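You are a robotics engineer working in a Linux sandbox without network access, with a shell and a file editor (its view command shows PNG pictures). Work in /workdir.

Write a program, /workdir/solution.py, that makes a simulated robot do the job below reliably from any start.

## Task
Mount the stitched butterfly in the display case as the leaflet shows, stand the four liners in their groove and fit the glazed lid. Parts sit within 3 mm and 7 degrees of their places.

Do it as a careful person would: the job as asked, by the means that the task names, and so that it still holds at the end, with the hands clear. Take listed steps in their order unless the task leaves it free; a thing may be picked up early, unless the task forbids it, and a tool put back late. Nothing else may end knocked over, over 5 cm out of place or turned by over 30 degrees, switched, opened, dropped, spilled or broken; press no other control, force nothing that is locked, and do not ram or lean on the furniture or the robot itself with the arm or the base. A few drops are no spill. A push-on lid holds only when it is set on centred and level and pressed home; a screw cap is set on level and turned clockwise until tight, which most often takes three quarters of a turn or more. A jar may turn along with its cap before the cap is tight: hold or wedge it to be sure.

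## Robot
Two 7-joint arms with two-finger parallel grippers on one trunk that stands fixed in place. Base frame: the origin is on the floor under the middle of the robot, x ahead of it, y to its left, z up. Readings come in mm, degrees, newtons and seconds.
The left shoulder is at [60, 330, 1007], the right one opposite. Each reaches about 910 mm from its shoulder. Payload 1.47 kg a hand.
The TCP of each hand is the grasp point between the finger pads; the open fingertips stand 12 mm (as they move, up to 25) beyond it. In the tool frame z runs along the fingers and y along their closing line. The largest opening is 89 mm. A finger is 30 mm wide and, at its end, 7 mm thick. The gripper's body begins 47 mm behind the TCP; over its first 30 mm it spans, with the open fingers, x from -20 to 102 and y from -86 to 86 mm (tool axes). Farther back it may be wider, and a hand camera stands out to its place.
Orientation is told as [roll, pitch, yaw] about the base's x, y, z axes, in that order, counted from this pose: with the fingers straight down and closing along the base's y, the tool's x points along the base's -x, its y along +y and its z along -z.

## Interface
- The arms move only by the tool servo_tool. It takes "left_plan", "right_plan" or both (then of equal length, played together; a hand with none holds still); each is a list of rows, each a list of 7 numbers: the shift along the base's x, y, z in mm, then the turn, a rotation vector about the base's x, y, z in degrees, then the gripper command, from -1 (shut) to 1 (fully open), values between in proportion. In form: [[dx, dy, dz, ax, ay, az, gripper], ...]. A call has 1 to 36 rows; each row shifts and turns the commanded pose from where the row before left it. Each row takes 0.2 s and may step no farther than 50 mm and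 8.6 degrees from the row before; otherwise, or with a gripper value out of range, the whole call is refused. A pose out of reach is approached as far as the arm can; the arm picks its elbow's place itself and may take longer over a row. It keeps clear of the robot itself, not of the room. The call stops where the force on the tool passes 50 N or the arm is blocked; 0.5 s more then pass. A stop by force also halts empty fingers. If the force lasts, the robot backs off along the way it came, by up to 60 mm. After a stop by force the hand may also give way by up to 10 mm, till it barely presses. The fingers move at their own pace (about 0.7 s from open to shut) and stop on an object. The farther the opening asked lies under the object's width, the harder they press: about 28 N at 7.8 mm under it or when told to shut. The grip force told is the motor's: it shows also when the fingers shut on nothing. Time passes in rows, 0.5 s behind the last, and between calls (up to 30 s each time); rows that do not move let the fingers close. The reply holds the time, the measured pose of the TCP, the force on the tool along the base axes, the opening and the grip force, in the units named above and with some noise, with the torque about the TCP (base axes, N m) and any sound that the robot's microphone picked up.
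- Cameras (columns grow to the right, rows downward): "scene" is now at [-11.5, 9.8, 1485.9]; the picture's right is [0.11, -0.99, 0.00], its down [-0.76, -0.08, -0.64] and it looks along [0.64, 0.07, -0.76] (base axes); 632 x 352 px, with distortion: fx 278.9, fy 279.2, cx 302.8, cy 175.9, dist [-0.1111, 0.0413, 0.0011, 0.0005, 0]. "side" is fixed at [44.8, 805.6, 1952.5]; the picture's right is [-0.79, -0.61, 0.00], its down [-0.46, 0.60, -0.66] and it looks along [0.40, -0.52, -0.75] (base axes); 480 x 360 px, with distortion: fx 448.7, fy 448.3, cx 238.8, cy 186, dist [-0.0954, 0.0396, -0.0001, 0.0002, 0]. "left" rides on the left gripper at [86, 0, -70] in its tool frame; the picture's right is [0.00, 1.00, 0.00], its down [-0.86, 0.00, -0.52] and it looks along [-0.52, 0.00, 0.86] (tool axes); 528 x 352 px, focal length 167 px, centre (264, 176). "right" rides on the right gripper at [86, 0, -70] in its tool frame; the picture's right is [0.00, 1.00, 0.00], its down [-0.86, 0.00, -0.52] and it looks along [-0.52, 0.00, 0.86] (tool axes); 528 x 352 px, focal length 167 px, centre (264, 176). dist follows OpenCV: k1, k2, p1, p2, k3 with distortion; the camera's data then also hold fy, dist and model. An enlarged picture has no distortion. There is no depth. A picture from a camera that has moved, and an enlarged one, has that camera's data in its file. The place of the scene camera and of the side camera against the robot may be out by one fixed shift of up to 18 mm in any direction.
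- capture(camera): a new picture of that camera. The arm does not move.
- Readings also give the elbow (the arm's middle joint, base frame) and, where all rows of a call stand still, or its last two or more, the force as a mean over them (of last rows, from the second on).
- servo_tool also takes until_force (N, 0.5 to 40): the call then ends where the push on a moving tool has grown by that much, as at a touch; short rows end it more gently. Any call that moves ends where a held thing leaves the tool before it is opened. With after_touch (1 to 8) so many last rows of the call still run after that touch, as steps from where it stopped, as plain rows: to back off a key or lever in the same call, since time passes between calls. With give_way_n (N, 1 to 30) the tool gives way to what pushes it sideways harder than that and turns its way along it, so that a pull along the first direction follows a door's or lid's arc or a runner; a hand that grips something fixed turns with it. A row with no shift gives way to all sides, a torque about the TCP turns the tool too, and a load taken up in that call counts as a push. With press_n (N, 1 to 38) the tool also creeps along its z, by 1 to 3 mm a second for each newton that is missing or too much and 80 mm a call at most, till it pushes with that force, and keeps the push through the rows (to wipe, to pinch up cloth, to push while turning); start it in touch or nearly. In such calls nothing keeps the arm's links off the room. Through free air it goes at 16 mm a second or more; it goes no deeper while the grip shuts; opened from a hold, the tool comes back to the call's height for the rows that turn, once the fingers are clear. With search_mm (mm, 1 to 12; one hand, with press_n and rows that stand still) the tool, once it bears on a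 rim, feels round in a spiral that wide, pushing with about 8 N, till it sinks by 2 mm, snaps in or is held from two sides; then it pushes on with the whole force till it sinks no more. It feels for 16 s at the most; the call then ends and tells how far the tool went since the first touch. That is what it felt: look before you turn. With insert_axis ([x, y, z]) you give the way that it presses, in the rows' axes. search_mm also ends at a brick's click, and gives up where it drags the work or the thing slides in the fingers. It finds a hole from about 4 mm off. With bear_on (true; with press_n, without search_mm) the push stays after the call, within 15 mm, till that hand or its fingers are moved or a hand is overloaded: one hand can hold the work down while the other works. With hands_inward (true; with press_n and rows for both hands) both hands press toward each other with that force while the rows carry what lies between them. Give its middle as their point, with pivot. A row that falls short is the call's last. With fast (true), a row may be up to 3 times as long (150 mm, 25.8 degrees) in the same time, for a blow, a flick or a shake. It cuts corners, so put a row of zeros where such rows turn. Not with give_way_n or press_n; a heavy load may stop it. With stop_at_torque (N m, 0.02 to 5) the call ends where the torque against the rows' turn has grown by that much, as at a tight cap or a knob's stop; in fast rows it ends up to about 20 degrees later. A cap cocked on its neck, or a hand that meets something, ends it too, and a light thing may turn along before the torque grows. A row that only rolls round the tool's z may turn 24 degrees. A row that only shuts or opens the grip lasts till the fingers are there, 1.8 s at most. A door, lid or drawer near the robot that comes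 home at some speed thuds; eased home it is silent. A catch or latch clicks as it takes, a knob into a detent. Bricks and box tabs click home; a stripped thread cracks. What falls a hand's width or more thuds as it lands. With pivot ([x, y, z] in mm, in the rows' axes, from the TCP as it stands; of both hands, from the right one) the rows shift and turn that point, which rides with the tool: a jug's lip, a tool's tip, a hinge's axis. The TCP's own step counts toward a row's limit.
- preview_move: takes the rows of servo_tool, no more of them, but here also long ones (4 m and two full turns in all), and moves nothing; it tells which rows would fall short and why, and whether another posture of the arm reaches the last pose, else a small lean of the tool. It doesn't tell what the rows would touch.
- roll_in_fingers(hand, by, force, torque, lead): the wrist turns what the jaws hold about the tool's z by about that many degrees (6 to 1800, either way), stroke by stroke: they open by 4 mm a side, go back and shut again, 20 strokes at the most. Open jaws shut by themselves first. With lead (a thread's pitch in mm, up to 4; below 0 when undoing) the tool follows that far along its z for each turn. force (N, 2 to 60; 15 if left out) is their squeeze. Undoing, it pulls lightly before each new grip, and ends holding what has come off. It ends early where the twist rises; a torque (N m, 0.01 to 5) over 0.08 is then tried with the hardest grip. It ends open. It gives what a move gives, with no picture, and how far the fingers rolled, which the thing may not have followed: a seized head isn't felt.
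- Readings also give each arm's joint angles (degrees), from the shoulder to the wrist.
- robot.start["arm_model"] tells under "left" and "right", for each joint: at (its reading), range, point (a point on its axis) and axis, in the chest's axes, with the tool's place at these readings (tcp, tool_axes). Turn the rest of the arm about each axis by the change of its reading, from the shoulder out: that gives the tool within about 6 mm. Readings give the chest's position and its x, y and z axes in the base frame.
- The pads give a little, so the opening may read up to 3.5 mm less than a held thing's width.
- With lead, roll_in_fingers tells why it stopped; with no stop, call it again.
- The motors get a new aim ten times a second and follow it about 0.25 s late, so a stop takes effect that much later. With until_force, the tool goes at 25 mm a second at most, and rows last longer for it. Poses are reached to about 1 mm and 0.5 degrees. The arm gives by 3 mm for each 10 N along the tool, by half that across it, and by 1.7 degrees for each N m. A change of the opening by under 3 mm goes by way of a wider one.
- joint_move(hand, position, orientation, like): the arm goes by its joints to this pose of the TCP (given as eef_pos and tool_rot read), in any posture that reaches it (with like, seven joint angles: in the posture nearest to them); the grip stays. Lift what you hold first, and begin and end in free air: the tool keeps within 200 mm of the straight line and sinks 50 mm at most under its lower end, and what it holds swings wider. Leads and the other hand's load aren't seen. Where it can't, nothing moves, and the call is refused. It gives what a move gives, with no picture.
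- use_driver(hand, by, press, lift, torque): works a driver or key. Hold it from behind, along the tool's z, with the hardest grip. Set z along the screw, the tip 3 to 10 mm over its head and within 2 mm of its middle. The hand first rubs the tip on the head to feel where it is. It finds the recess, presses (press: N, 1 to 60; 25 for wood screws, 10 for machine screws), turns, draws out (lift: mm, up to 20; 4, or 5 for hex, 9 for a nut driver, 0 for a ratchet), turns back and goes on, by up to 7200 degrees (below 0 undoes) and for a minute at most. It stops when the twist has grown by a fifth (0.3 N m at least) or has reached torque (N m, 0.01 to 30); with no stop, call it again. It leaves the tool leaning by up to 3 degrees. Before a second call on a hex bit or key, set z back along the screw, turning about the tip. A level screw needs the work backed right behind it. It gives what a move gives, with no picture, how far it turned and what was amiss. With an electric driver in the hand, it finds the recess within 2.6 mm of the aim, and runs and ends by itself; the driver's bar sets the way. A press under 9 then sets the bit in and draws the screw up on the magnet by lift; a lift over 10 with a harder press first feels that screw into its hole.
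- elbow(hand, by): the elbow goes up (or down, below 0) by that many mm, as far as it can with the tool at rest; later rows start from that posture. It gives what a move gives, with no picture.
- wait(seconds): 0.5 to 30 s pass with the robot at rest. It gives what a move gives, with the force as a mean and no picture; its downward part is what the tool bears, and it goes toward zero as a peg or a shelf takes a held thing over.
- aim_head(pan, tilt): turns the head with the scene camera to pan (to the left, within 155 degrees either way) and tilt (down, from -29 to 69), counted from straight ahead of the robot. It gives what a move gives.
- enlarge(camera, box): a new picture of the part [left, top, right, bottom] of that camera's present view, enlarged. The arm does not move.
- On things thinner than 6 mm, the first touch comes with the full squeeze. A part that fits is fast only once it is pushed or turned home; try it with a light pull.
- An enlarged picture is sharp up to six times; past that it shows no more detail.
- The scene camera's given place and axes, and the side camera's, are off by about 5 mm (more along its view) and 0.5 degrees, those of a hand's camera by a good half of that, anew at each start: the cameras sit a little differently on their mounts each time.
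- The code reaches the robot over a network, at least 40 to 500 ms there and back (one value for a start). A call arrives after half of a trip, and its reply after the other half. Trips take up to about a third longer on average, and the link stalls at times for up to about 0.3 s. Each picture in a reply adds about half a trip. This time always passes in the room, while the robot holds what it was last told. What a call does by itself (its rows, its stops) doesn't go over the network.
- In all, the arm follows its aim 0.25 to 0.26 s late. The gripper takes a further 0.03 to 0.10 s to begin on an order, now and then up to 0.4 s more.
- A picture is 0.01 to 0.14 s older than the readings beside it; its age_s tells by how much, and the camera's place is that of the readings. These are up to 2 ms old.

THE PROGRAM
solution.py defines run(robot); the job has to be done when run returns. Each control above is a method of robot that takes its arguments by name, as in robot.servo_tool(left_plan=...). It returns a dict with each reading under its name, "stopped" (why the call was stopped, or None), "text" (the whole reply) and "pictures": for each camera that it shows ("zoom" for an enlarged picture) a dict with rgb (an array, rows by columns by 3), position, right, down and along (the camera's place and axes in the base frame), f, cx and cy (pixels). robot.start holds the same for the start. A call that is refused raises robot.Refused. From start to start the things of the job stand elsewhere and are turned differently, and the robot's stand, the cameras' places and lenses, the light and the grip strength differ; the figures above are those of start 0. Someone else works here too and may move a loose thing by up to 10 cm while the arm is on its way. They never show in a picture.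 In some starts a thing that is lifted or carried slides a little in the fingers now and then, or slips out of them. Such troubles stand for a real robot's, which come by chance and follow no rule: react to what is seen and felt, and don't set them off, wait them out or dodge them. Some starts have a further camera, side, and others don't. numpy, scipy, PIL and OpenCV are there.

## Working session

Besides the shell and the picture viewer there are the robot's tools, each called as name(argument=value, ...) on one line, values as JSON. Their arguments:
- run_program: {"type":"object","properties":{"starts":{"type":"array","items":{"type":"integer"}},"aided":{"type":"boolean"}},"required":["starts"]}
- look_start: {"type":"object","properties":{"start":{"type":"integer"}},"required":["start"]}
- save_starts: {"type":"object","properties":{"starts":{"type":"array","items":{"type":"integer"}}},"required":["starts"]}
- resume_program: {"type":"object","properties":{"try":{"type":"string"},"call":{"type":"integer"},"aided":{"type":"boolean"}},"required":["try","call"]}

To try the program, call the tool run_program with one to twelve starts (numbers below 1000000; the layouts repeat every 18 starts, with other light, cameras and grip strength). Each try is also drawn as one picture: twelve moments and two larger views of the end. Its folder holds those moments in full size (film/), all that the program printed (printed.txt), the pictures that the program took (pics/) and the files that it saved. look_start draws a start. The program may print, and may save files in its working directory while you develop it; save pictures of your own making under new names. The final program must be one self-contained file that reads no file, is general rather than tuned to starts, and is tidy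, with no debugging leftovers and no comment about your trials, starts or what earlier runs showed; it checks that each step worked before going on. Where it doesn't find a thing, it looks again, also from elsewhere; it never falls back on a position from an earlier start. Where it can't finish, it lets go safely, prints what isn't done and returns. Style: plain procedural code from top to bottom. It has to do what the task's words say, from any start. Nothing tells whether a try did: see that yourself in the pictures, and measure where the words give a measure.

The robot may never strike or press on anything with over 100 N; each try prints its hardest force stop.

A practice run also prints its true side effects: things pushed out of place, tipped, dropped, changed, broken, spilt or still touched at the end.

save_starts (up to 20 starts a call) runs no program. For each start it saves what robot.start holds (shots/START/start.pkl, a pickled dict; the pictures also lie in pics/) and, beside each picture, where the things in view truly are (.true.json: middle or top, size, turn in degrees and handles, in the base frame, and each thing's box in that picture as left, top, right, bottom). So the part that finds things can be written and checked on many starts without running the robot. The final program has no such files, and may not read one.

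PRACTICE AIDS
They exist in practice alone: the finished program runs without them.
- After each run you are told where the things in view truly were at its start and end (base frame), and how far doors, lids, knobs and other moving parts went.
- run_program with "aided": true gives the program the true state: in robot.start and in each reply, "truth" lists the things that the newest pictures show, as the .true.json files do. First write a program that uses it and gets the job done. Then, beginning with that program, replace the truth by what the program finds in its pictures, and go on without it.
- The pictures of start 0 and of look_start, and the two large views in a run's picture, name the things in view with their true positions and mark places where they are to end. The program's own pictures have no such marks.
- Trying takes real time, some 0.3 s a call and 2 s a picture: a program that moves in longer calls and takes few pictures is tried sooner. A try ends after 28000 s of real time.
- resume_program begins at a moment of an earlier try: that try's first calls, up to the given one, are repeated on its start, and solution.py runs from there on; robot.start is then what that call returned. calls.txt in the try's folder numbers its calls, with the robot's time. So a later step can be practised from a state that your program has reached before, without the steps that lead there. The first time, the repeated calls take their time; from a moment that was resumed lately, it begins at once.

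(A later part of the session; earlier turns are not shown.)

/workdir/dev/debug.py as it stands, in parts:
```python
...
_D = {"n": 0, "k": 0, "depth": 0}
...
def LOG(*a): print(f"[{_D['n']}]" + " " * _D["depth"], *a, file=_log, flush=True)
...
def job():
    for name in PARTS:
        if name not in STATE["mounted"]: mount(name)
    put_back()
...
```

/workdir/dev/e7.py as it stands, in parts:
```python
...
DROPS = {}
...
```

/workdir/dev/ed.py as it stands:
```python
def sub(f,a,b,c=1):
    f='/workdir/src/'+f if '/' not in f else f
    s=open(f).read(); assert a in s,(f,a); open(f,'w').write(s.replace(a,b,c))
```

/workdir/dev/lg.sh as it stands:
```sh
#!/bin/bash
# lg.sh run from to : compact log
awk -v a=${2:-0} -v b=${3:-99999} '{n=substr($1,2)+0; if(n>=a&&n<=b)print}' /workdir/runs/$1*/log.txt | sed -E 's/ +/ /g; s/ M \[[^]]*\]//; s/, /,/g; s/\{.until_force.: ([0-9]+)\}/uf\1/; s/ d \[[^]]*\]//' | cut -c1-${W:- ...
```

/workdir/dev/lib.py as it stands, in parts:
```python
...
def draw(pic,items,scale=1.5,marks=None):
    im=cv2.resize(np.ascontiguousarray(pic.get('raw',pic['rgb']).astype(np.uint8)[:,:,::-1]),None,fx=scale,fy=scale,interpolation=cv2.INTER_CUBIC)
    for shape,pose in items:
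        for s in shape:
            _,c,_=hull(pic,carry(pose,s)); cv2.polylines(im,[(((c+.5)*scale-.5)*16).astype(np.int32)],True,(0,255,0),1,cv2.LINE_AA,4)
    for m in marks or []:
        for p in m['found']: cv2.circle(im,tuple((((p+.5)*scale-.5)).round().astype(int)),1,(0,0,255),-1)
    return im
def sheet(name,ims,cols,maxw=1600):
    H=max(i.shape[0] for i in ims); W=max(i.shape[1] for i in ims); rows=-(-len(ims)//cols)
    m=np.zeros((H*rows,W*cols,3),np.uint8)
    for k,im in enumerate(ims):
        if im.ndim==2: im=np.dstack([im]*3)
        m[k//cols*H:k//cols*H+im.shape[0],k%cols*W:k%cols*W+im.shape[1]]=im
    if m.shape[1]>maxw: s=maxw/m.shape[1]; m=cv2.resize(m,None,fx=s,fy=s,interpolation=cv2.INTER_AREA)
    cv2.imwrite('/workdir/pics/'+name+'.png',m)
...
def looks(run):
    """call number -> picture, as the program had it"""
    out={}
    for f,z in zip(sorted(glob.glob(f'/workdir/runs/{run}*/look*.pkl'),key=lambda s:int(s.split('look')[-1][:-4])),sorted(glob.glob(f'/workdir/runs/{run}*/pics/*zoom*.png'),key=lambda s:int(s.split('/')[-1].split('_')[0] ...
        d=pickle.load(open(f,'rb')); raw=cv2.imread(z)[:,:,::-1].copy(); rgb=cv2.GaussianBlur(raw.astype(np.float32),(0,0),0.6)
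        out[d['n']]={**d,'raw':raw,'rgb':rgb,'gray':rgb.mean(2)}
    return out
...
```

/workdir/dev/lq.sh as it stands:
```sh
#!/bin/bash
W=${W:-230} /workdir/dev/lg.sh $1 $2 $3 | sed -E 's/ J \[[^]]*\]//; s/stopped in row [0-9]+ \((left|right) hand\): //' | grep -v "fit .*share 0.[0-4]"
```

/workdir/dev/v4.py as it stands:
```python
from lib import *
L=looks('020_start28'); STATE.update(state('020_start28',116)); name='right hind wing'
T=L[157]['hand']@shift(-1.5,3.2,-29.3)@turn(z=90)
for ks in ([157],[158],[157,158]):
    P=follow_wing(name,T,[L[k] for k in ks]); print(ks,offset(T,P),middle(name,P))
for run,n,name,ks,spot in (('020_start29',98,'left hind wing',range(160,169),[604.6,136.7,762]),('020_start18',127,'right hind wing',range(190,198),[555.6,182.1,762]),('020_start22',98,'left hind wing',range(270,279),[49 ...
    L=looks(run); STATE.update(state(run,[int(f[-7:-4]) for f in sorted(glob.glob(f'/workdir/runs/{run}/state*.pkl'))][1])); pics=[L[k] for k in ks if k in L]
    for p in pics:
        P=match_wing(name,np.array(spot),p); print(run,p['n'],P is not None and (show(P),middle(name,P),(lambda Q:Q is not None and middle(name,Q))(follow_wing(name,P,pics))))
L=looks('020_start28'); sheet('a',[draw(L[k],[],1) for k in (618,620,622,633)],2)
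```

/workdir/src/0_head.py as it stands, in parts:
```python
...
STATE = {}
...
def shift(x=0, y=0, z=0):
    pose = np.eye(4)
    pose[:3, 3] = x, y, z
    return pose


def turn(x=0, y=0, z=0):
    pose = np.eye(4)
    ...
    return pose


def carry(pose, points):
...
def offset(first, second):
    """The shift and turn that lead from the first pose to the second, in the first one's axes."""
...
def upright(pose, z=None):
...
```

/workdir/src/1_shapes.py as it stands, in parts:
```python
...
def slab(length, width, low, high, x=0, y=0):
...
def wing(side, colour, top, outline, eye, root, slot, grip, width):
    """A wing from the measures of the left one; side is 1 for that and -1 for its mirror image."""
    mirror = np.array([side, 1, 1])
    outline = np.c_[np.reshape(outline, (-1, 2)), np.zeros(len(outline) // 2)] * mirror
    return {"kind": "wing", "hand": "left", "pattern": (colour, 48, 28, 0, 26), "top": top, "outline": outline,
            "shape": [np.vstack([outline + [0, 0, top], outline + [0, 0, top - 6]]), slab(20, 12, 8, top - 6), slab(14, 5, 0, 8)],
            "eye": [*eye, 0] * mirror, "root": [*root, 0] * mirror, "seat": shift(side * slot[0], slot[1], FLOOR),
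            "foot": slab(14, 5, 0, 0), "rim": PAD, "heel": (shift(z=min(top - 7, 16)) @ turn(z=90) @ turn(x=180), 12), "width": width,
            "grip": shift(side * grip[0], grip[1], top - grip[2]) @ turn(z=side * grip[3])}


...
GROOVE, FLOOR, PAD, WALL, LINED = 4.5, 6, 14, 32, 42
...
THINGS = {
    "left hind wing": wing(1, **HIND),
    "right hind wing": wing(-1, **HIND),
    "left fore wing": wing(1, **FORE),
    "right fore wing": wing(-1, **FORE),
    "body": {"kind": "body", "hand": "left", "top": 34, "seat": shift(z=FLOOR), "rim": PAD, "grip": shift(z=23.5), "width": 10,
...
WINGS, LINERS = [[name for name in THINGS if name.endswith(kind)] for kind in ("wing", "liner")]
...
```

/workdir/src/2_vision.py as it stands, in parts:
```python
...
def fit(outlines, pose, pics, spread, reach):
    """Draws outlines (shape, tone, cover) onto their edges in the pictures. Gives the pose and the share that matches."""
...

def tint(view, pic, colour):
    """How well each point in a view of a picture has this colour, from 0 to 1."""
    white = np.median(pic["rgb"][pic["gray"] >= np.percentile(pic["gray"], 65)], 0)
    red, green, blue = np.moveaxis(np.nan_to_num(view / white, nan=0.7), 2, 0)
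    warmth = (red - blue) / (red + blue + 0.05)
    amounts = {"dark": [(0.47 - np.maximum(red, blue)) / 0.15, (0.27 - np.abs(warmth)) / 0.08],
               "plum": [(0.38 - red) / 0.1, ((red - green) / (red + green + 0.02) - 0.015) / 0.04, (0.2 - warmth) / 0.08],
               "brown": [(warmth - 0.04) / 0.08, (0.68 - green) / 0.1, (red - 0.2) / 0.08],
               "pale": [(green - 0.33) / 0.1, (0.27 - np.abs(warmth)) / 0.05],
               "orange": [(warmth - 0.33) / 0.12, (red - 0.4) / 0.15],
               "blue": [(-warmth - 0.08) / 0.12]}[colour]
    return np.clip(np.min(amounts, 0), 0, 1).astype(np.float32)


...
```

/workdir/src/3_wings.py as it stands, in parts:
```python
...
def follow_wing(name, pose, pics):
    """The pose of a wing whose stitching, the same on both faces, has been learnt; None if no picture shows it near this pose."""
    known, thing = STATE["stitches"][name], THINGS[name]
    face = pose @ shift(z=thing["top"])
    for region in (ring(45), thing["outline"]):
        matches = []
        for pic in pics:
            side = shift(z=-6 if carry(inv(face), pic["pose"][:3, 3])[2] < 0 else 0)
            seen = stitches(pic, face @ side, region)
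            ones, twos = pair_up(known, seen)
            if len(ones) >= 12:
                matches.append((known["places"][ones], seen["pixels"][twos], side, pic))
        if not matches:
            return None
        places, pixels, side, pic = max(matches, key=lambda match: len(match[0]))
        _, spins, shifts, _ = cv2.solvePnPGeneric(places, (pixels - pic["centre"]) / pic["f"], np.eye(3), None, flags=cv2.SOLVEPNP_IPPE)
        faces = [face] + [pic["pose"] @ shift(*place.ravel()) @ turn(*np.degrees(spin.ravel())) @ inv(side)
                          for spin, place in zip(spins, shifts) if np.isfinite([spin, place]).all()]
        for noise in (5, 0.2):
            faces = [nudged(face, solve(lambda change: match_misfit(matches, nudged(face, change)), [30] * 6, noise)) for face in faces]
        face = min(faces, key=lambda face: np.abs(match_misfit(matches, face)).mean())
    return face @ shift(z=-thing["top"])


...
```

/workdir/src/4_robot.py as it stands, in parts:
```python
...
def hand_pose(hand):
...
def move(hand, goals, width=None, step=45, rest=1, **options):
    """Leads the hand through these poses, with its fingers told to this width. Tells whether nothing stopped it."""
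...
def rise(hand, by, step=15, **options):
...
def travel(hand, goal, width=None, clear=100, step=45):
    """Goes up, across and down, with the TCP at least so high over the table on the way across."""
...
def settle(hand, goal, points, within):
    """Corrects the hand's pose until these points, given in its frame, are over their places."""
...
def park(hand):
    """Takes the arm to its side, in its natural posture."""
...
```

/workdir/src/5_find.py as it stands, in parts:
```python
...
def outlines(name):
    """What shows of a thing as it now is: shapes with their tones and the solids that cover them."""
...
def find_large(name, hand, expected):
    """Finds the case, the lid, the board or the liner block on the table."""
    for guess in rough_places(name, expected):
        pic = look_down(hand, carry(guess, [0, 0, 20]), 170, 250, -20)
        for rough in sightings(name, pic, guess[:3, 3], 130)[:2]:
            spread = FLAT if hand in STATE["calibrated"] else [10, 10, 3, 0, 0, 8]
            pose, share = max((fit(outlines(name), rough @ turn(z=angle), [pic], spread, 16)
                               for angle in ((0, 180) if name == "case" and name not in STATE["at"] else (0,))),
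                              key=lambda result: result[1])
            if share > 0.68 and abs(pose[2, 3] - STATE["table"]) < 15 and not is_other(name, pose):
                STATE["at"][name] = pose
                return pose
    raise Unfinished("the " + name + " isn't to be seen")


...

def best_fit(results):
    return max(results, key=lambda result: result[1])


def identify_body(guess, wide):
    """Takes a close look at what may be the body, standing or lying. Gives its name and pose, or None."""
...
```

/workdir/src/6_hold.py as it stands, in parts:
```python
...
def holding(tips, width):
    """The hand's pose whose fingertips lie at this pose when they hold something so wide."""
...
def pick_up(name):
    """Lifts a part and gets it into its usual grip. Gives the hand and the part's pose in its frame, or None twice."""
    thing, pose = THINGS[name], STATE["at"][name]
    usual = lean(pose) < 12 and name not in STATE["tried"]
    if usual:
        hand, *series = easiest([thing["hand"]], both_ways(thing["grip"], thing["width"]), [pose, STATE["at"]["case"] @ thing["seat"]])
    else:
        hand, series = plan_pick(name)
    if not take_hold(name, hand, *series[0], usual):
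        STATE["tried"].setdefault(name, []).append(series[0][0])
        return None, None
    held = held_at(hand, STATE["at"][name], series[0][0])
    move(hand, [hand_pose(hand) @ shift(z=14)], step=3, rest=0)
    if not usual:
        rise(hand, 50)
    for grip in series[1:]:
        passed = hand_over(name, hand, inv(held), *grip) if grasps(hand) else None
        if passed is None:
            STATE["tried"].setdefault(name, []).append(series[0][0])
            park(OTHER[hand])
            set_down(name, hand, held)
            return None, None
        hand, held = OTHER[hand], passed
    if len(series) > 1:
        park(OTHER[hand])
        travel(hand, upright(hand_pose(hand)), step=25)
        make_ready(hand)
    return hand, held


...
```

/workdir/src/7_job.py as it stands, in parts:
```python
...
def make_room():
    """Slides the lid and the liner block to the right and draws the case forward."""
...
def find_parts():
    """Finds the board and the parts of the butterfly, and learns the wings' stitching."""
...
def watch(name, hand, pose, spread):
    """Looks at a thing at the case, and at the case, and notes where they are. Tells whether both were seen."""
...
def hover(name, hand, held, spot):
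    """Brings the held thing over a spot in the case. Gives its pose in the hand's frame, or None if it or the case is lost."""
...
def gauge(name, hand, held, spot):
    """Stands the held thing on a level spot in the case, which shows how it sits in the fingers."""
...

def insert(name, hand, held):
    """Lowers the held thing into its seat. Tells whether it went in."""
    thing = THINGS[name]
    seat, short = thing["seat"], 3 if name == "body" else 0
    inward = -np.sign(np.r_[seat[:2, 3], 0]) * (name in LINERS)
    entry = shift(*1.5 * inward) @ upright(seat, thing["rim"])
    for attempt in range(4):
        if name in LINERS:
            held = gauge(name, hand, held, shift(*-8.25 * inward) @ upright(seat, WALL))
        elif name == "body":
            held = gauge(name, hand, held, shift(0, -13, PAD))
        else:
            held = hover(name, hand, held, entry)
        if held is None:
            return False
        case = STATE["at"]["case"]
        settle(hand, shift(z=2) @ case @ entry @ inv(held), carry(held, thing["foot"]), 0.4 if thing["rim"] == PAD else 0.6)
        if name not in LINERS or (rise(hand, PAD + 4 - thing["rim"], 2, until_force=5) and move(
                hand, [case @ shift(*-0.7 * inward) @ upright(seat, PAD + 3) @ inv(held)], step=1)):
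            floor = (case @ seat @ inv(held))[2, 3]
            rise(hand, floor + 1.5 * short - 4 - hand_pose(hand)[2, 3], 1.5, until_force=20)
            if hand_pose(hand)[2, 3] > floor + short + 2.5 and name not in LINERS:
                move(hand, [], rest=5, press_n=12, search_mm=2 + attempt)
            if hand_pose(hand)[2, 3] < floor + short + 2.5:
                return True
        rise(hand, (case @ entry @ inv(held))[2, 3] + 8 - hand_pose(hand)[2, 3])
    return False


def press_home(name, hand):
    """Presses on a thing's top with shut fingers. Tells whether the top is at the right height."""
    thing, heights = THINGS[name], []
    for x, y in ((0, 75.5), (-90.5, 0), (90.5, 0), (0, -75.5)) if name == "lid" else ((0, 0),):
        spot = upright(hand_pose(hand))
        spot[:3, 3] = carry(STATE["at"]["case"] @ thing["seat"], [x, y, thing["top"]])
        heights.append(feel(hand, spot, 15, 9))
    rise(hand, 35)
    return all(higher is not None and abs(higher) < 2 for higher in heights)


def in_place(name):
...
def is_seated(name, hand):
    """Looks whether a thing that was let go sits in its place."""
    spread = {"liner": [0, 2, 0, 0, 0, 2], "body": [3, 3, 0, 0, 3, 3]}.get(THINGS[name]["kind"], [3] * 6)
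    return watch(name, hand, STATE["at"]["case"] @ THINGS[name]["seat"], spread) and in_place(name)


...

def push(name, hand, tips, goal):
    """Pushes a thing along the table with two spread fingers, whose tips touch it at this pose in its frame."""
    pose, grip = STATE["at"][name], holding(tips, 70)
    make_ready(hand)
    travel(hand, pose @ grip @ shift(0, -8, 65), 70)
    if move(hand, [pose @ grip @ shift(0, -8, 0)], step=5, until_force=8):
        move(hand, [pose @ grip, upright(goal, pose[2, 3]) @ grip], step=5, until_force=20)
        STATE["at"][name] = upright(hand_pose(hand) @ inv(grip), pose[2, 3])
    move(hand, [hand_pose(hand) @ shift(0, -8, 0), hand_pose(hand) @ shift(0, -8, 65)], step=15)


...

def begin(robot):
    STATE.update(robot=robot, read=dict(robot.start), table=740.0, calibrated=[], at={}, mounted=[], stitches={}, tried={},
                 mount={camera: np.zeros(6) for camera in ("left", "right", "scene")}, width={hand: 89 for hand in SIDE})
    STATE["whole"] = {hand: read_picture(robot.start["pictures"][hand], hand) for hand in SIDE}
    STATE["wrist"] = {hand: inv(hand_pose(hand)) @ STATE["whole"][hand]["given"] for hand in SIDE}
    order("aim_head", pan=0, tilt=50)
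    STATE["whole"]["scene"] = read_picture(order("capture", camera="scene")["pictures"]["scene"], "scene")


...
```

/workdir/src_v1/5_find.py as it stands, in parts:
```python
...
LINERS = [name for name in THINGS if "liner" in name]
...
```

```bash
cd /workdir/dev; W=170 ./lq.sh 021_start122 350 385 | grep "uf\|< gauge\|fit case"; echo; W=170 ./lq.sh 021_start120 331 374 | grep "uf\|< gauge\|fit case"; echo;  W=170 ./lq.sh 021_start108 360 397 | grep "uf\|< gauge\|fit case"; for r in /workdir/runs/0{14,15,16,21}_*; do echo -n "$(basename $r): "; awk '/> insert/{n=0;nm=$4" "$5} /> gauge|> hover .*(wing|lid)/{n++} /< insert/{printf "%s%s ", n, ($4=="True"?"":"F")}' $r/log.txt; echo; done; ls /workdir/runs/021_start108/ov293*
```

```text
[353] fit case [353] (560.7,56.0,739.9|-89.9,0.0) share 1.00
[355] . r 10 [ 0. 0. -20.] g0 uf8 (562.9,-34.9,824.3|-90.0,0.1) F [0.4,0.4,-0.4] w 6.0 27.3 TOUCH
[358] fit case [358] (560.4,55.9,739.9|-89.9,0.0) share 1.00
[359] < gauge (0.7,-3.1,-52.6|90.0,0.1) [ 0.74 -3.1 -52.6 -0.08 -0.08 89.97]
[366] . r 12 [ 0. 0. -24.] g0 uf5 (564.9,-23.2,831.9|-89.7,0.1) F [-0.4,-0.1,-0.2] w 6.0 26.8 TOUCH
[370] fit case [370] (559.7,56.1,739.9|-89.9,0.0) share 0.87
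[372] . r 10 [ 0. 0. -20.] g0 uf8 (562.4,-32.4,824.4|-90.3,0.0) F [-0.1,0.0,1.1] w 6.0 27.7 TOUCH
[375] fit case [375] (561.0,56.1,739.9|-89.9,0.0) share 1.00
[376] < gauge (0.6,-2.7,-52.2|89.8,0.0) [ 0.65 -2.7 -52.2 0. 0. 89.81]
[383] . r 12 [ 0. 0. -24.] g0 uf5 (563.5,-25.0,812.0|-89.3,0.4) F [0.9,0.9,0.9] w 6.0 27.5
[385] . r 12 [ 0. 0. -17.] g0 uf20 (563.9,-24.8,797.1|-89.8,0.1) F [-3.0,-1.3,8.5] w 6.0 27.5

[334] fit case [334] (591.3,-44.0,740.1|-90.9,0.0) share 0.83
[336] . r 10 [ 0. 0. -20.] g0 uf8 (594.1,45.7,824.3|89.5,0.2) F [0.2,0.3,1.8] w 6.0 27.2 TOUCH
[339] fit case [339] (591.9,-43.3,740.1|-91.0,0.0) share 0.83
[340] < gauge (0.5,2.4,-52.2|-90.5,0.2) [ 0.49 2.39 -52.2 0.16 -0.16 -90.48]
[343] . r 12 [ 0. 0. -24.] g0 uf5 (596.7,38.7,833.0|89.5,0.4) F [-0.1,-0.2,0.5] w 6.0 27.7 TOUCH
[347] fit case [347] (592.0,-42.9,740.1|-91.2,0.0) share 0.80
[349] . r 10 [ 0. 0. -20.] g0 uf8 (597.8,46.8,824.2|89.0,0.2) F [0.7,0.4,0.9] w 6.0 27.1 TOUCH
[352] fit case [352] (591.3,-43.1,740.1|-91.1,0.0) share 0.84
[353] < gauge (0.2,2.6,-52.2|-90.4,0.2) [ 0.22 2.59 -52.2 0.24 -0.08 -90.41]
[360] . r 12 [ 0. 0. -24.] g0 uf5 (596.4,37.8,831.7|89.4,0.5) F [-0.1,0.1,0.9] w 6.0 27.0 TOUCH
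[364] fit case [364] (592.4,-42.9,740.1|-91.3,0.0) share 0.95
[366] . r 10 [ 0. 0. -20.] g0 uf8 (597.4,45.7,824.2|88.9,0.2) F [-0.8,-0.1,0.1] w 6.0 27.1 TOUCH
[369] fit case [369] (592.0,-42.5,740.1|-91.3,0.0) share 0.79
[370] < gauge (0.0,2.6,-52.1|-90.7,0.1) [ 0.01 2.59 -52.1 0.08 -0.08 -90.69]
[372] . r 12 [ 0. 0. -24.] g0 uf5 (596.0,35.9,812.0|89.4,0.1) F [-0.7,0.4,-0.5] w 6.0 27.5
[374] . r 12 [ 0. 0. -17.2] g0 uf20 (597.0,40.8,797.0|89.3,0.2) F [-2.4,-2.0,8.3] w 6.0 27.4

[363] fit case [363] (584.8,9.2,740.0|-90.7,0.0) share 0.90
[365] . r 10 [ 0. 0. -20.] g0 uf8 (509.9,10.4,823.3|179.2,0.3) F [-0.1,-0.1,1.5] w 6.1 27.1 TOUCH
[368] fit case [368] (584.1,9.2,740.0|-90.6,0.0) share 0.81
[369] < gauge (1.5,1.3,-51.3|90.3,0.2) [ 1.48 1.26 -51.3 0.24 0.08 90.34]
[376] . r 7 [ 0. 0. -14.] g0 uf5 (522.2,10.5,812.9|178.7,0.4) F [0.7,-1.4,1.4] w 6.1 27.3 TOUCH
[380] fit case [380] (585.0,10.7,740.0|-91.2,0.0) share 0.86
[383] fit case [383] (585.0,10.6,740.0|-91.2,0.0) share 0.89
[385] . r 10 [ 0. 0. -20.] g0 uf8 (512.6,14.5,821.4|178.3,0.2) F [-0.7,0.5,0.7] w 6.1 27.3 TOUCH
[388] fit case [388] (585.0,10.5,740.0|-91.2,0.0) share 0.83
[389] < gauge (1.0,1.0,-49.8|90.3,0.2) [ 1.01 0.96 -49.8 0.16 0.16 90.28]
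[395] . r 7 [ 0. 0. -14.] g0 uf5 (522.1,12.4,810.5|178.5,0.6) F [1.1,-2.0,4.2] w 6.1 27.4
[397] . r 14 [ 0. 0. -20.3] g0 uf20 (520.3,15.8,796.7|178.5,0.1) F [-6.3,-3.9,20.0] w 6.1 27.1
014_start20: 1F 
014_start22: 1 1 1 1 2 1 2F 
014_start24: 1 1 1 1 1 1 1 1F 
014_start31: 1 1 2 1 1 1 4F 
015_start38: 1 1 1 1F 
015_start43: 1 1 1 1 1F 
015_start45: 1 1 1 1 1 1 1 1 1 1 
015_start47: 1 1 1 1 1 1F 
016_start1: 
016_start3: 
016_start5: 
016_start8: 
021_start108: 1 1 1 1 1 1 2 1 1 1 
021_start120: 1 1 1 1 1 2 2 3 1 1 
021_start122: 1 1 1 1 1 3 1 1 2 1 
021_start124: 1 1 1 1 1 1 1 1 1 1 
/workdir/runs/021_start108/ov293_030_block.jpg
```

View /workdir/runs/021_start108/ov293_030_block.jpg

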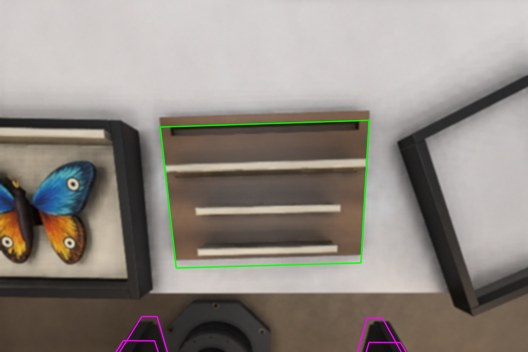

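```bash
cd /workdir/dev; W=170 ./lq.sh 021_start108 5 36 | grep -v "  \. \| \. r" | head -40; python3 - <<'EOF'
from ed import sub
sub('5_find.py','''            pose, share = max((fit(outlines(name), rough @ turn(z=angle), [pic], spread, 16)
                               for angle in ((0, 180) if name == "case" and name not in STATE["at"] else (0,))),
                              key=lambda result: result[1])
''','''            pose, _ = best_fit(fit(outlines(name), rough @ turn(z=angle), [pic], spread, 16)
                               for angle in ((0, 180) if name == "case" and name not in STATE["at"] else (0,)))
            pose, share = best_fit(fit(outlines(name), pose @ shift(y=aside), [pic], spread, 4) for aside in (0, -8, 8))
''')
sub('5_find.py','''def best_fit(results):
    return max(results, key=lambda result: result[1])


''','')
sub('2_vision.py','''def tint(view''','''def best_fit(results):
    return max(results, key=lambda result: result[1])


def tint(view''')
sub('6_hold.py','''        STATE["tried"].setdefault(name, []).append(series[0][0])
        return None, None
    held = held_at''','''        STATE["tried"].setdefault(name, []).append(series[0][0])
        if usual and name in LINERS:
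            del STATE["at"][name]
        return None, None
    held = held_at''')
s=open('/workdir/src/7_job.py').read()
a=s.index('def insert('); b=s.index('def press_home(')
s=s[:a]+'''def insert_liner(name, hand, held, attempt):
    """Dips one end of a liner into the case and up against the wall there, then the other end, and lowers it along its own wall."""
    seat, half, rim = THINGS[name]["seat"], THINGS[name]["length"] / 2, THINGS[name]["rim"]
    slant, outward = np.degrees(3.5 / half), np.sign(np.r_[seat[:2, 3], 0])
    way = [STATE["at"]["case"] @ shift(*out * outward) @ upright(seat, height) @ shift(half + along) @ turn(y=dip) @ shift(-half) @ inv(held)
           for along, out, height, dip in ((-2.5, -1.5, rim + 2, slant), (-2.5, -1.5, rim - 4, slant), (1.6, -1.5, rim - 4, slant),
                                           (1.6, -1.5, rim - 4, 0), (1.2, -1.5, PAD + 4, 0), (1.2, 0.7, PAD + 3, 0))]
    settle(hand, way[0], carry(held, THINGS[name]["foot"]), 0.9)
    return move(hand, way[1:], step=2, until_force=5 + attempt) and sink(name, hand, held, 0)


def insert_part(name, hand, held, attempt):
    """Lowers a part of the butterfly or the lid straight into its seat, and feels for the seat if it stops short."""
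    thing, short = THINGS[name], 3 if name == "body" else 0
    above = STATE["at"]["case"] @ upright(thing["seat"], thing["rim"] + 2) @ inv(held)
    settle(hand, above, carry(held, thing["foot"]), 0.4 if thing["rim"] == PAD else 0.6)
    if not sink(name, hand, held, short):
        move(hand, [], rest=5, press_n=12, search_mm=2 + attempt)
    return over_seat(name, hand, held) < short + 2.5


def over_seat(name, hand, held):
    return hand_pose(hand)[2, 3] - (STATE["at"]["case"] @ THINGS[name]["seat"] @ inv(held))[2, 3]


def sink(name, hand, held, short):
    """Pushes the held thing down until it is so far short of its seat. Tells whether it got there."""
    rise(hand, 1.5 * short - 4 - over_seat(name, hand, held), 1.5, until_force=20)
    return over_seat(name, hand, held) < short + 2.5


def insert(name, hand, held):
    """Brings the held thing into its seat. Tells whether it went in."""
    seat, rim = THINGS[name]["seat"], THINGS[name]["rim"]
    for attempt in range(4):
        if name in LINERS:
            held = gauge(name, hand, held, shift(*8.25 * np.sign(seat[:2, 3])) @ upright(seat, WALL))
        elif name == "body":
            held = gauge(name, hand, held, shift(0, -13, PAD))
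        else:
            held = hover(name, hand, held, upright(seat, rim))
        if held is None:
            return False
        if (insert_liner if name in LINERS else insert_part)(name, hand, held, attempt):
            return True
        rise(hand, rim - seat[2, 3] + 8 - over_seat(name, hand, held))
    return False


'''+s[b:]
s=s.replace('''    return watch(name, hand, STATE["at"]["case"] @ THINGS[name]["seat"], spread) and in_place(name)''','''    return all(watch(name, hand, STATE["at"]["case"] @ THINGS[name]["seat"], free) for free in (None, spread)) and in_place(name)''')
a=s.index('def push('); b=s.index('def begin(')
s=s[:a]+'''def push(name, tips, goal):
    """Pushes a thing along the table with two spread fingers, whose tips touch it at this pose in its frame."""
    pose, grip = STATE["at"][name], holding(tips, 70)
    travel("right", pose @ grip @ shift(0, -8, 70), 70)
    if move("right", [pose @ grip @ shift(0, -8, 0)], step=5, until_force=8):
        move("right", [pose @ grip, upright(goal, pose[2, 3]) @ grip], step=5, until_force=20)
        STATE["at"][name] = upright(hand_pose("right") @ inv(grip), pose[2, 3])
    move("right", [hand_pose("right") @ shift(0, -8, 0), hand_pose("right") @ shift(0, -8, 70)], step=15)


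def put_back():
    """Pushes the case and the liner block back to where they stood: first to the left, then away from the robot."""
    for name, depth, height in (("case", 80, 19), ("block", 66, 4)):
        home = STATE["home"][name]
        for _ in range(4):
            pose = find_large(name, "right", STATE["at"][name][:3, 3])
            right, ahead = offset(home, pose)[:2]
            if right > 12:
                push(name, shift(95 + 16, 0, height) @ turn(z=90), home @ shift(y=ahead))
            elif ahead < -12:
                push(name, shift(0, -depth - 16, 5), home @ shift(right))
            else:
                break
    park("right")


'''+s[b:]
open('/workdir/src/7_job.py','w').write(s)
EOF
echo "insert_liner" >> trace.txt
```

```text
[5] > measure_table
[5] > find_large lid right [ 628. -350.]
[7] fit lid [7] (630.7,-227.5,738.8|-154.7,0.0) share 0.94
[7] < find_large (630.7,-227.5,738.8|-154.7,0.0) 
[7] > feel right (598.4,-159.3,766.8|25.3,0.0) 4 12
[9] . elbow [-2.8,31.7,23.0,104.4,-16.4,47.5,-86.6] (597.5,-159.5,805.2|25.0,0.3) t 19.4
[10] < feel 1.16 
[11] > calibrate right lid
[19] fit lid [13] (630.1,-233.5,740.0|-152.0,0.0) share 0.95
[19] > find_large lid right [ 630.69 -227.52 752.84]
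[21] fit lid [21] (645.3,-298.0,738.9|-154.2,0.0) share 0.99
[21] < find_large (645.3,-298.0,738.9|-154.2,0.0) 
[27] . elbow [-29.7,21.5,25.1,112.3,2.9,43.3,-68.7] (610.6,-359.4,857.5|-29.9,11.9) t 57.7
[30] fit lid [23] (646.6,-299.4,740.0|-153.9,0.0) share 0.97
[30] fit lid [25] (646.6,-299.4,740.0|-153.9,0.0) share 0.91
[30] fit lid [28] (646.6,-299.3,740.0|-153.9,0.0) share 0.93
[30] fit lid [30] (646.6,-299.4,740.0|-153.9,0.0) share 0.92
[30] > find_large case right [758. 0.]
[32] fit case [32] (781.5,17.0,740.0|-91.6,0.0) share 0.98
[32] fit case [32] (781.5,17.0,740.0|88.4,0.0) share 0.78
[32] < find_large (781.5,17.0,740.0|-91.6,0.0) 
[32] > find_large block right [611.6 21.88 740. ]
[34] fit block [34] (608.8,25.1,740.0|-89.3,0.0) share 0.99
[34] < find_large (608.8,25.1,740.0|-89.3,0.0) 
[34] > slide lid [right] [[(-50.0,-75.5,43.8|90.0,0.0),9],[(-50.0,-75.5,43.8|-90.0,0.0),9],[(0.0,-75.5,43.8|90.0,0.0),9]] [(603.0,-448.6,740.0|-153.9,0.0)]
[34] > take_hold lid right (-50.0,-75.5,43.8|90.0,0.0) 9
[36] fit lid [36] (646.9,-300.1,740.0|-153.9,0.0) share 1.00
```

```bash
cd /workdir/dev; W=190 ./lg.sh 021_start108 10 21; cat > /tmp/a.py <<'EOF'
from lib import *
L=looks('021_start108'); P=shift(630.7,-227.5,740)@turn(z=-154.7)
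sheet('a',[draw(L[k],[(THINGS['lid']['shape'],P)],0.75) for k in sorted(L) if 7<=k<=21],3)
EOF
python3 - < /tmp/a.py
```

```text
[10] . r 15 [ 0.9 0.2 -27.8] g0 uf4 (599.7,-158.8,792.3|25.4,0.1) F [-0.1,-0.2,0.1] w 0.0 22.9 J [-2,33,22,104,-17,45,-86] stopped in row 10 (right hand): TOUCH
[10] < feel 1.16 
[11] . r 3 [ 0. 0. 40.] g0 (598.9,-158.2,831.8|25.4,0.1) F [0.3,0.0,0.0] w 0.0 23.0 J [-3,29,24,103,-15,50,-87]
[11] > calibrate right lid
[12] . r 26 [ 5. -22.9 87.3] g89 (604.1,-182.0,920.8|-150.0,10.0) F [-0.1,0.7,0.8] w 88.7 0.0 J [21,18,-3,101,-10,58,83]
[14] . r 11 [-30.4 -45.5 -87.7] g89 (573.1,-228.4,832.0|-90.2,0.2) F [0.0,-0.3,-0.1] w 88.7 0.1 J [6,19,4,114,-2,45,13]
[16] . r 12 [ 22.3 -60.3 24.6] g89 (595.5,-287.9,857.1|-29.8,11.8) F [0.0,-0.2,0.8] w 88.7 0.1 J [-13,17,15,117,8,40,-65]
[18] . r 13 [ 74.9 -19.4 -43.6] g89 (669.6,-310.8,814.2|29.9,40.0) F [0.2,0.1,-0.1] w 88.7 0.1 J [-21,65,26,49,8,92,-125]
[19] fit lid [13] (630.1,-233.5,740.0|-152.0,0.0) share 0.95
[19] fit lid [15] (630.1,-233.5,740.0|-152.0,0.0) share 0.01
[19] fit lid [17] (630.1,-233.5,740.0|-152.0,0.0) share 0.09
[19] fit lid [19] (630.1,-233.5,740.0|-152.0,0.0) share 0.15
[19] > find_large lid right [ 630.69 -227.52 752.84]
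[20] . r 20 [-120.1 83.3 101.5] g89 (550.3,-226.0,914.2|-89.9,18.2) F [-0.3,0.1,-0.5] w 88.7 0.1 J [-7,0,20,133,-7,30,18]
[21] fit lid [21] (645.3,-298.0,738.9|-154.2,0.0) share 0.99
[21] < find_large (645.3,-298.0,738.9|-154.2,0.0) 
```

View /workdir/pics/a.png

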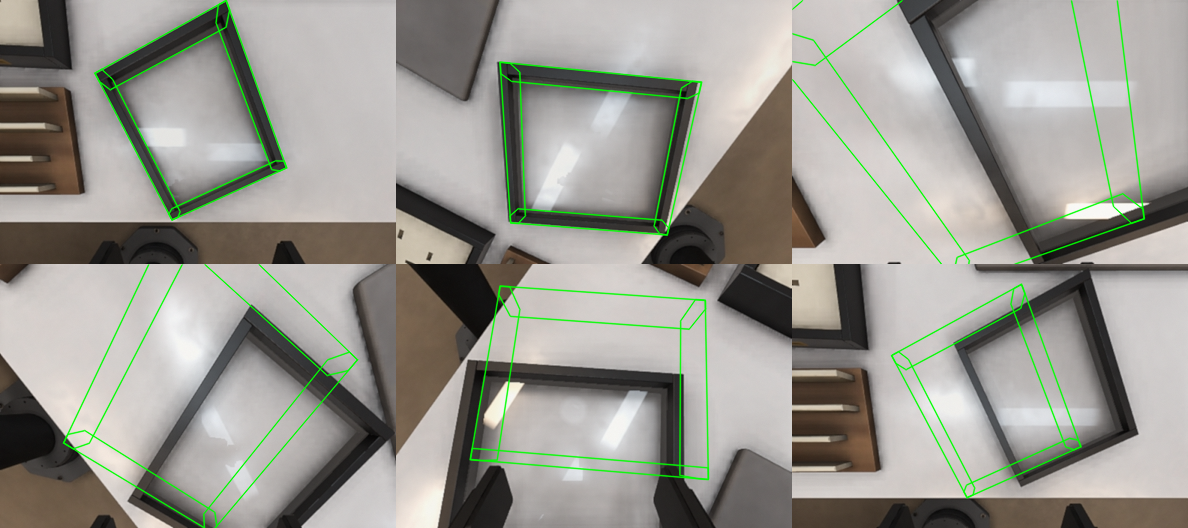

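```bash
cd /workdir/dev; for d in 6 7.5; do echo "== $d"; cp ../src/3_wings.py /tmp/3w.bak; sed -i "s/side = shift(z=-6 if/side = shift(z=-$d if/" ../src/3_wings.py; timeout 280 python3 v4.py 2>&1 | grep -v False; cp /tmp/3w.bak ../src/3_wings.py; done; for r in 29:160 18:190 22:270; do grep " T " /workdir/runs/020_start${r%:*}/log.txt | awk -v n=${r#*:} '{k=substr($1,2)+0; if(k>n-12&&k<n+10)print}' | cut -c1-200; done
```

```text
== 6
[157] [-0.71  0.24 -0.25 -0.6   0.03  0.14] [503.39   3.3  918.25]
[158] [-0.36  0.27 -2.53 -0.89  0.03 -0.23] [503.46   1.02 918.6 ]
[157, 158] [-1.47  0.35 -0.93 -0.49  0.11  0.06] [503.47   2.62 917.51]
020_start29 161 ('(600.34,141.26,774.83) yaw -22.19 lean 179.79', array([601.  , 142.61, 765.34]), array([600.15, 141.97, 764.52]))
020_start29 164 ('(600.07,140.01,774.68) yaw 29.71 lean 179.86', array([600.72, 141.3 , 765.17]), array([600.14, 141.97, 764.51]))
020_start29 167 ('(599.36,140.10,774.98) yaw -4.69 lean 179.93', array([600.  , 141.41, 765.48]), array([600.14, 141.96, 764.5 ]))
020_start18 191 ('(554.26,174.44,769.99) yaw -8.19 lean 147.64', array([555.84, 180.56, 762.75]), array([554.2 , 180.98, 764.01]))
020_start18 194 ('(552.93,174.23,770.09) yaw -9.27 lean 147.57', array([554.54, 180.36, 762.86]), array([554.19, 180.98, 763.98]))
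020_start18 196 ('(552.58,175.23,770.64) yaw -9.54 lean 147.75', array([554.21, 181.33, 763.38]), array([554.28, 181.01, 763.98]))
020_start22 271 ('(494.16,127.74,774.70) yaw 37.34 lean 179.65', array([495.26, 128.77, 765.2 ]), array([494.41, 128.58, 764.99]))
020_start22 274 ('(493.04,126.53,774.18) yaw -132.96 lean 179.89', array([494.15, 127.51, 764.68]), array([494.41, 128.58, 764.99]))
020_start22 276 ('(492.02,127.58,774.60) yaw 15.44 lean 179.74', array([493.1 , 128.51, 765.1 ]), array([494.4 , 128.59, 764.98]))
== 7.5
[157] [-0.71  0.24 -0.25 -0.6   0.03  0.14] [503.39   3.3  918.25]
[158] [-0.34  0.3  -1.06 -0.87  0.08 -0.2 ] [503.49   2.49 918.62]
[157, 158] [-0.81  0.34 -0.37 -0.44 -0.07  0.04] [503.46   3.18 918.14]
020_start29 161 ('(600.35,141.25,773.33) yaw -14.59 lean 179.78', array([601.  , 142.6 , 763.83]), array([600.14, 141.97, 763.03]))
020_start29 164 ('(600.04,140.01,773.14) yaw 23.55 lean 179.86', array([600.68, 141.3 , 763.64]), array([600.14, 141.96, 763.01]))
020_start29 167 ('(599.36,140.10,773.47) yaw -0.45 lean 179.95', array([600.  , 141.41, 763.97]), array([600.14, 141.97, 763.01]))
020_start18 194 ('(553.21,175.01,768.90) yaw -9.22 lean 147.53', array([554.82, 181.13, 761.67]), array([554.46, 181.71, 762.7 ]))
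020_start18 196 ('(552.79,176.02,769.38) yaw -9.65 lean 147.83', array([554.42, 182.1 , 762.12]), array([554.44, 181.69, 762.71]))
020_start22 271 ('(494.16,127.71,773.13) yaw 40.77 lean 179.69', array([495.25, 128.73, 763.63]), array([494.42, 128.59, 763.49]))
020_start22 274 ('(493.07,126.53,772.72) yaw -142.27 lean 179.85', array([494.19, 127.5 , 763.22]), array([494.41, 128.59, 763.48]))
020_start22 276 ('(492.01,127.57,773.11) yaw 22.14 lean 179.74', array([493.1, 128.5, 763.6]), array([494.41, 128.59, 763.49]))
[159]     T hind wing[600, 141, 763]y-19t180 wing board[646, 205, 747]y-90t0
[189]     T hind wing[555, 182, 762]y-21t148
[269]     T hind wing[494, 129, 763]y-41t180
```

```bash
cd /workdir/dev; python3 - <<'EOF'
from ed import sub
sub('3_wings.py','side = shift(z=-6 if','side = shift(z=-7.3 if')
sub('1_shapes.py','outline + [0, 0, top - 6]]), slab(20, 12, 8, top - 6)','outline + [0, 0, top - 7]]), slab(20, 12, 8, top - 7)')
EOF
cat dropper.py > e7.py; cat >> e7.py <<'EOF'
_D["cap"] = 1900
try:
    make_room(); find_parts()
    rng = np.random.default_rng(int(abs(STATE["home"]["case"][0, 3] * 70)))
    for n in [rng.choice(WINGS[:2]), rng.choice(WINGS[2:]), "body", rng.choice(LINERS), "lid"]: DROPS[str(n)] = rng.uniform(0.1, 0.8)
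    job()
except Unfinished as e: LOG("UNFINISHED", e); print("UNFINISHED", e)
EOF
python3 build.py exp e7.py
```

```text
(no output)
```

run_program(starts=[22,28,29,43], aided=true)

```text
start 22: the program ran to its end; ended at 292 s after 149 calls; force stops 0; side effects: none; picture: runs/022_start22/film.png
truly, at the start (base frame, mm): display case middle [672.0, -53.0, 756.0], turned -88.0 degrees; hind wing middle [491.0, 133.0, 755.0], turned -95.0 degrees; fore wing middle [656.0, 137.0, 753.0], turned 168.0 degrees; hind wing middle [503.0, 265.0, 755.0], turned -95.0 degrees; fore wing middle [593.0, 242.0, 759.0], turned -95.0 degrees; butterfly body middle [500.0, 199.0, 763.0], turned -95.0 degrees; long liner middle [562.0, -35.0, 763.0], turned -90.0 degrees; long liner middle [526.0, -35.0, 763.0], turned -90.0 degrees; short liner middle [490.0, -35.0, 763.0], turned -90.0 degrees; short liner middle [454.0, -35.0, 763.0], turned -90.0 degrees; glazed lid middle [562.0, -374.0, 754.0], turned -97.0 degrees; wing board middle [543.0, 195.0, 747.0], turned -95.0 degrees; liner block middle [508.0, -35.0, 747.0], turned -90.0 degrees; butterfly leaflet middle [880.0, -35.0, 873.0], turned -90.0 degrees; linen square middle [843.0, -473.0, 753.0]; wool pressing mat middle [840.0, -470.0, 746.0], turned -90.0 degrees
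truly, at the end (base frame, mm): display case middle [567.0, -61.0, 756.0], turned -88.0 degrees; hind wing middle [546.0, -36.0, 755.0], turned -88.0 degrees; fore wing middle [656.0, 137.0, 753.0], turned 168.0 degrees; hind wing middle [532.0, 54.0, 751.0], turned -89.0 degrees; fore wing middle [593.0, 242.0, 759.0], turned -95.0 degrees; butterfly body middle [500.0, 198.0, 763.0], turned -95.0 degrees; long liner middle [562.0, -278.0, 763.0], turned -89.0 degrees; long liner middle [526.0, -279.0, 763.0], turned -89.0 degrees; short liner middle [490.0, -281.0, 763.0], turned -89.0 degrees; short liner middle [454.0, -280.0, 763.0], turned -89.0 degrees; glazed lid middle [514.0, -510.0, 754.0], turned -96.0 degrees; wing board middle [543.0, 194.0, 747.0], turned -95.0 degrees; embroidery hoop middle [754.0, 238.0, 744.0], turned -20.0 degrees; liner block middle [508.0, -280.0, 747.0], turned -89.0 degrees; butterfly leaflet middle [880.0, -35.0, 873.0], turned -90.0 degrees; lint roller middle [710.0, 460.0, 766.0], turned -85.0 degrees
UNFINISHED the right hind wing lies where the fingers can't get hold of it
calls 149 real 508 sim 291.1 mounted 1

start 28: the program ran to its end; ended at 473 s after 217 calls; force stops 0; side effects: none; picture: runs/022_start28/film.png
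truly, at the start (base frame, mm): display case middle [672.0, 67.0, 756.0], turned -91.0 degrees; hind wing middle [483.0, 244.0, 755.0], turned -96.0 degrees; fore wing middle [576.0, 250.0, 759.0], turned -96.0 degrees; hind wing middle [496.0, 376.0, 755.0], turned -96.0 degrees; fore wing middle [586.0, 352.0, 759.0], turned -96.0 degrees; butterfly body middle [667.0, 278.0, 757.0], turned -174.0 degrees; long liner middle [562.0, 65.0, 763.0], turned -90.0 degrees; long liner middle [526.0, 65.0, 763.0], turned -90.0 degrees; short liner middle [490.0, 65.0, 763.0], turned -90.0 degrees; short liner middle [454.0, 65.0, 763.0], turned -90.0 degrees; glazed lid middle [547.0, -166.0, 754.0], turned 99.0 degrees; liner block middle [508.0, 65.0, 747.0], turned -90.0 degrees; wing board middle [536.0, 306.0, 747.0], turned -96.0 degrees
truly, at the end (base frame, mm): display case middle [542.0, 86.0, 756.0], turned -100.0 degrees; hind wing middle [526.0, 114.0, 755.0], turned -100.0 degrees; fore wing middle [576.0, 251.0, 759.0], turned -96.0 degrees; hind wing middle [518.0, 198.0, 755.0], turned 174.0 degrees; fore wing middle [586.0, 353.0, 759.0], turned -96.0 degrees; butterfly body middle [667.0, 278.0, 757.0], turned -174.0 degrees; long liner middle [562.0, -160.0, 763.0], turned -90.0 degrees; long liner middle [526.0, -160.0, 763.0], turned -90.0 degrees; short liner middle [490.0, -162.0, 763.0], turned -90.0 degrees; short liner middle [454.0, -161.0, 763.0], turned -90.0 degrees; glazed lid middle [501.0, -392.0, 754.0], turned 98.0 degrees; liner block middle [508.0, -161.0, 747.0], turned -90.0 degrees; butterfly leaflet middle [880.0, 65.0, 873.0], turned -90.0 degrees
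UNFINISHED the right hind wing isn't to be seen
calls 217 real 778 sim 473.1 mounted 1

start 29: the program ran to its end; ended at 486 s after 210 calls; force stops 0; side effects: none; picture: runs/022_start29/film.png
truly, at the start (base frame, mm): display case middle [778.0, -49.0, 756.0], turned -90.0 degrees; hind wing middle [599.0, 139.0, 755.0], turned -90.0 degrees; fore wing middle [755.0, 143.0, 753.0], turned -119.0 degrees; hind wing middle [599.0, 271.0, 755.0], turned -90.0 degrees; fore wing middle [691.0, 256.0, 759.0], turned -90.0 degrees; butterfly body middle [602.0, 205.0, 763.0], turned -90.0 degrees; long liner middle [662.0, -35.0, 763.0], turned -90.0 degrees; long liner middle [626.0, -35.0, 763.0], turned -90.0 degrees; short liner middle [590.0, -35.0, 763.0], turned -90.0 degrees; short liner middle [554.0, -35.0, 763.0], turned -90.0 degrees; glazed lid middle [639.0, -360.0, 754.0], turned -97.0 degrees; liner block middle [608.0, -35.0, 747.0], turned -90.0 degrees
truly, at the end (base frame, mm): display case middle [609.0, -58.0, 756.0], turned -90.0 degrees; hind wing middle [602.0, 72.0, 751.0], turned -89.0 degrees; fore wing middle [755.0, 143.0, 753.0], turned -119.0 degrees; hind wing middle [587.0, 249.0, 755.0], turned -84.0 degrees; fore wing middle [680.0, 243.0, 759.0], turned -84.0 degrees; butterfly body middle [597.0, 183.0, 763.0], turned -84.0 degrees; long liner middle [663.0, -273.0, 763.0], turned -89.0 degrees; long liner middle [626.0, -274.0, 763.0], turned -89.0 degrees; short liner middle [590.0, -276.0, 763.0], turned -90.0 degrees; short liner middle [554.0, -275.0, 763.0], turned -89.0 degrees; glazed lid middle [635.0, -501.0, 754.0], turned -97.0 degrees; wing board middle [640.0, 187.0, 747.0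], turned -84.0 degrees; embroidery hoop middle [854.0, 238.0, 744.0], turned -20.0 degrees; lint roller middle [810.0, 460.0, 766.0], turned -85.0 degrees; liner block middle [608.0, -275.0, 747.0], turned -89.0 degrees; butterfly leaflet middle [980.0, -35.0, 873.0], turned -90.0 degrees
truly, parts that move: top drawer unit drawer slides from 0 (shut) to 455 (open) mm: 0 at the start, 0 to 0 on the way, 0 at the end
UNFINISHED the left hind wing doesn't go in
calls 210 real 796 sim 485.9 mounted 0

start 43: the program ran to its end; ended at 274 s after 129 calls; force stops 0; side effects: none; picture: runs/022_start43/film.png
truly, at the start (base frame, mm): display case middle [631.0, 4.0, 756.0], turned -94.0 degrees; hind wing middle [441.0, 174.0, 755.0], turned -81.0 degrees; fore wing middle [619.0, 234.0, 753.0], turned -148.0 degrees; hind wing middle [421.0, 304.0, 755.0], turned -81.0 degrees; fore wing middle [515.0, 304.0, 759.0], turned -81.0 degrees; butterfly body middle [435.0, 240.0, 763.0], turned -81.0 degrees; long liner middle [512.0, 15.0, 763.0], turned -90.0 degrees; long liner middle [476.0, 15.0, 763.0], turned -90.0 degrees; short liner middle [440.0, 15.0, 763.0], turned -90.0 degrees; short liner middle [404.0, 15.0, 763.0], turned -90.0 degrees; glazed lid middle [507.0, -248.0, 754.0], turned 104.0 degrees; wing board middle [477.0, 246.0, 747.0], turned -81.0 degrees; liner block middle [458.0, 15.0, 747.0], turned -90.0 degrees; embroidery hoop middle [704.0, 288.0, 744.0], turned -20.0 degrees; lint roller middle [660.0, 510.0, 766.0], turned -85.0 degrees; sponge middle [750.0, 460.0, 756.0]
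truly, at the end (base frame, mm): display case middle [585.0, -3.0, 756.0], turned -93.0 degrees; hind wing middle [508.0, 110.0, 750.0], turned -74.0 degrees; fore wing middle [619.0, 234.0, 753.0], turned -148.0 degrees; hind wing middle [421.0, 304.0, 755.0], turned -81.0 degrees; fore wing middle [515.0, 304.0, 759.0], turned -81.0 degrees; butterfly body middle [434.0, 240.0, 763.0], turned -81.0 degrees; long liner middle [510.0, -222.0, 763.0], turned -88.0 degrees; long liner middle [474.0, -224.0, 763.0], turned -89.0 degrees; short liner middle [439.0, -226.0, 763.0], turned -89.0 degrees; short liner middle [402.0, -226.0, 763.0], turned -89.0 degrees; glazed lid middle [468.0, -460.0, 754.0], turned 104.0 degrees; wing board middle [477.0, 246.0, 747.0], turned -81.0 degrees; embroidery hoop middle [704.0, 288.0, 744.0], turned -20.0 degrees; liner block middle [456.0, -225.0, 747.0], turned -89.0 degrees; butterfly leaflet middle [830.0, 15.0, 873.0], turned -90.0 degrees; lint roller middle [660.0, 510.0, 766.0], turned -85.0 degrees
UNFINISHED the left hind wing lies where the fingers can't get hold of it
calls 129 real 438 sim 272.6 mounted 0
```

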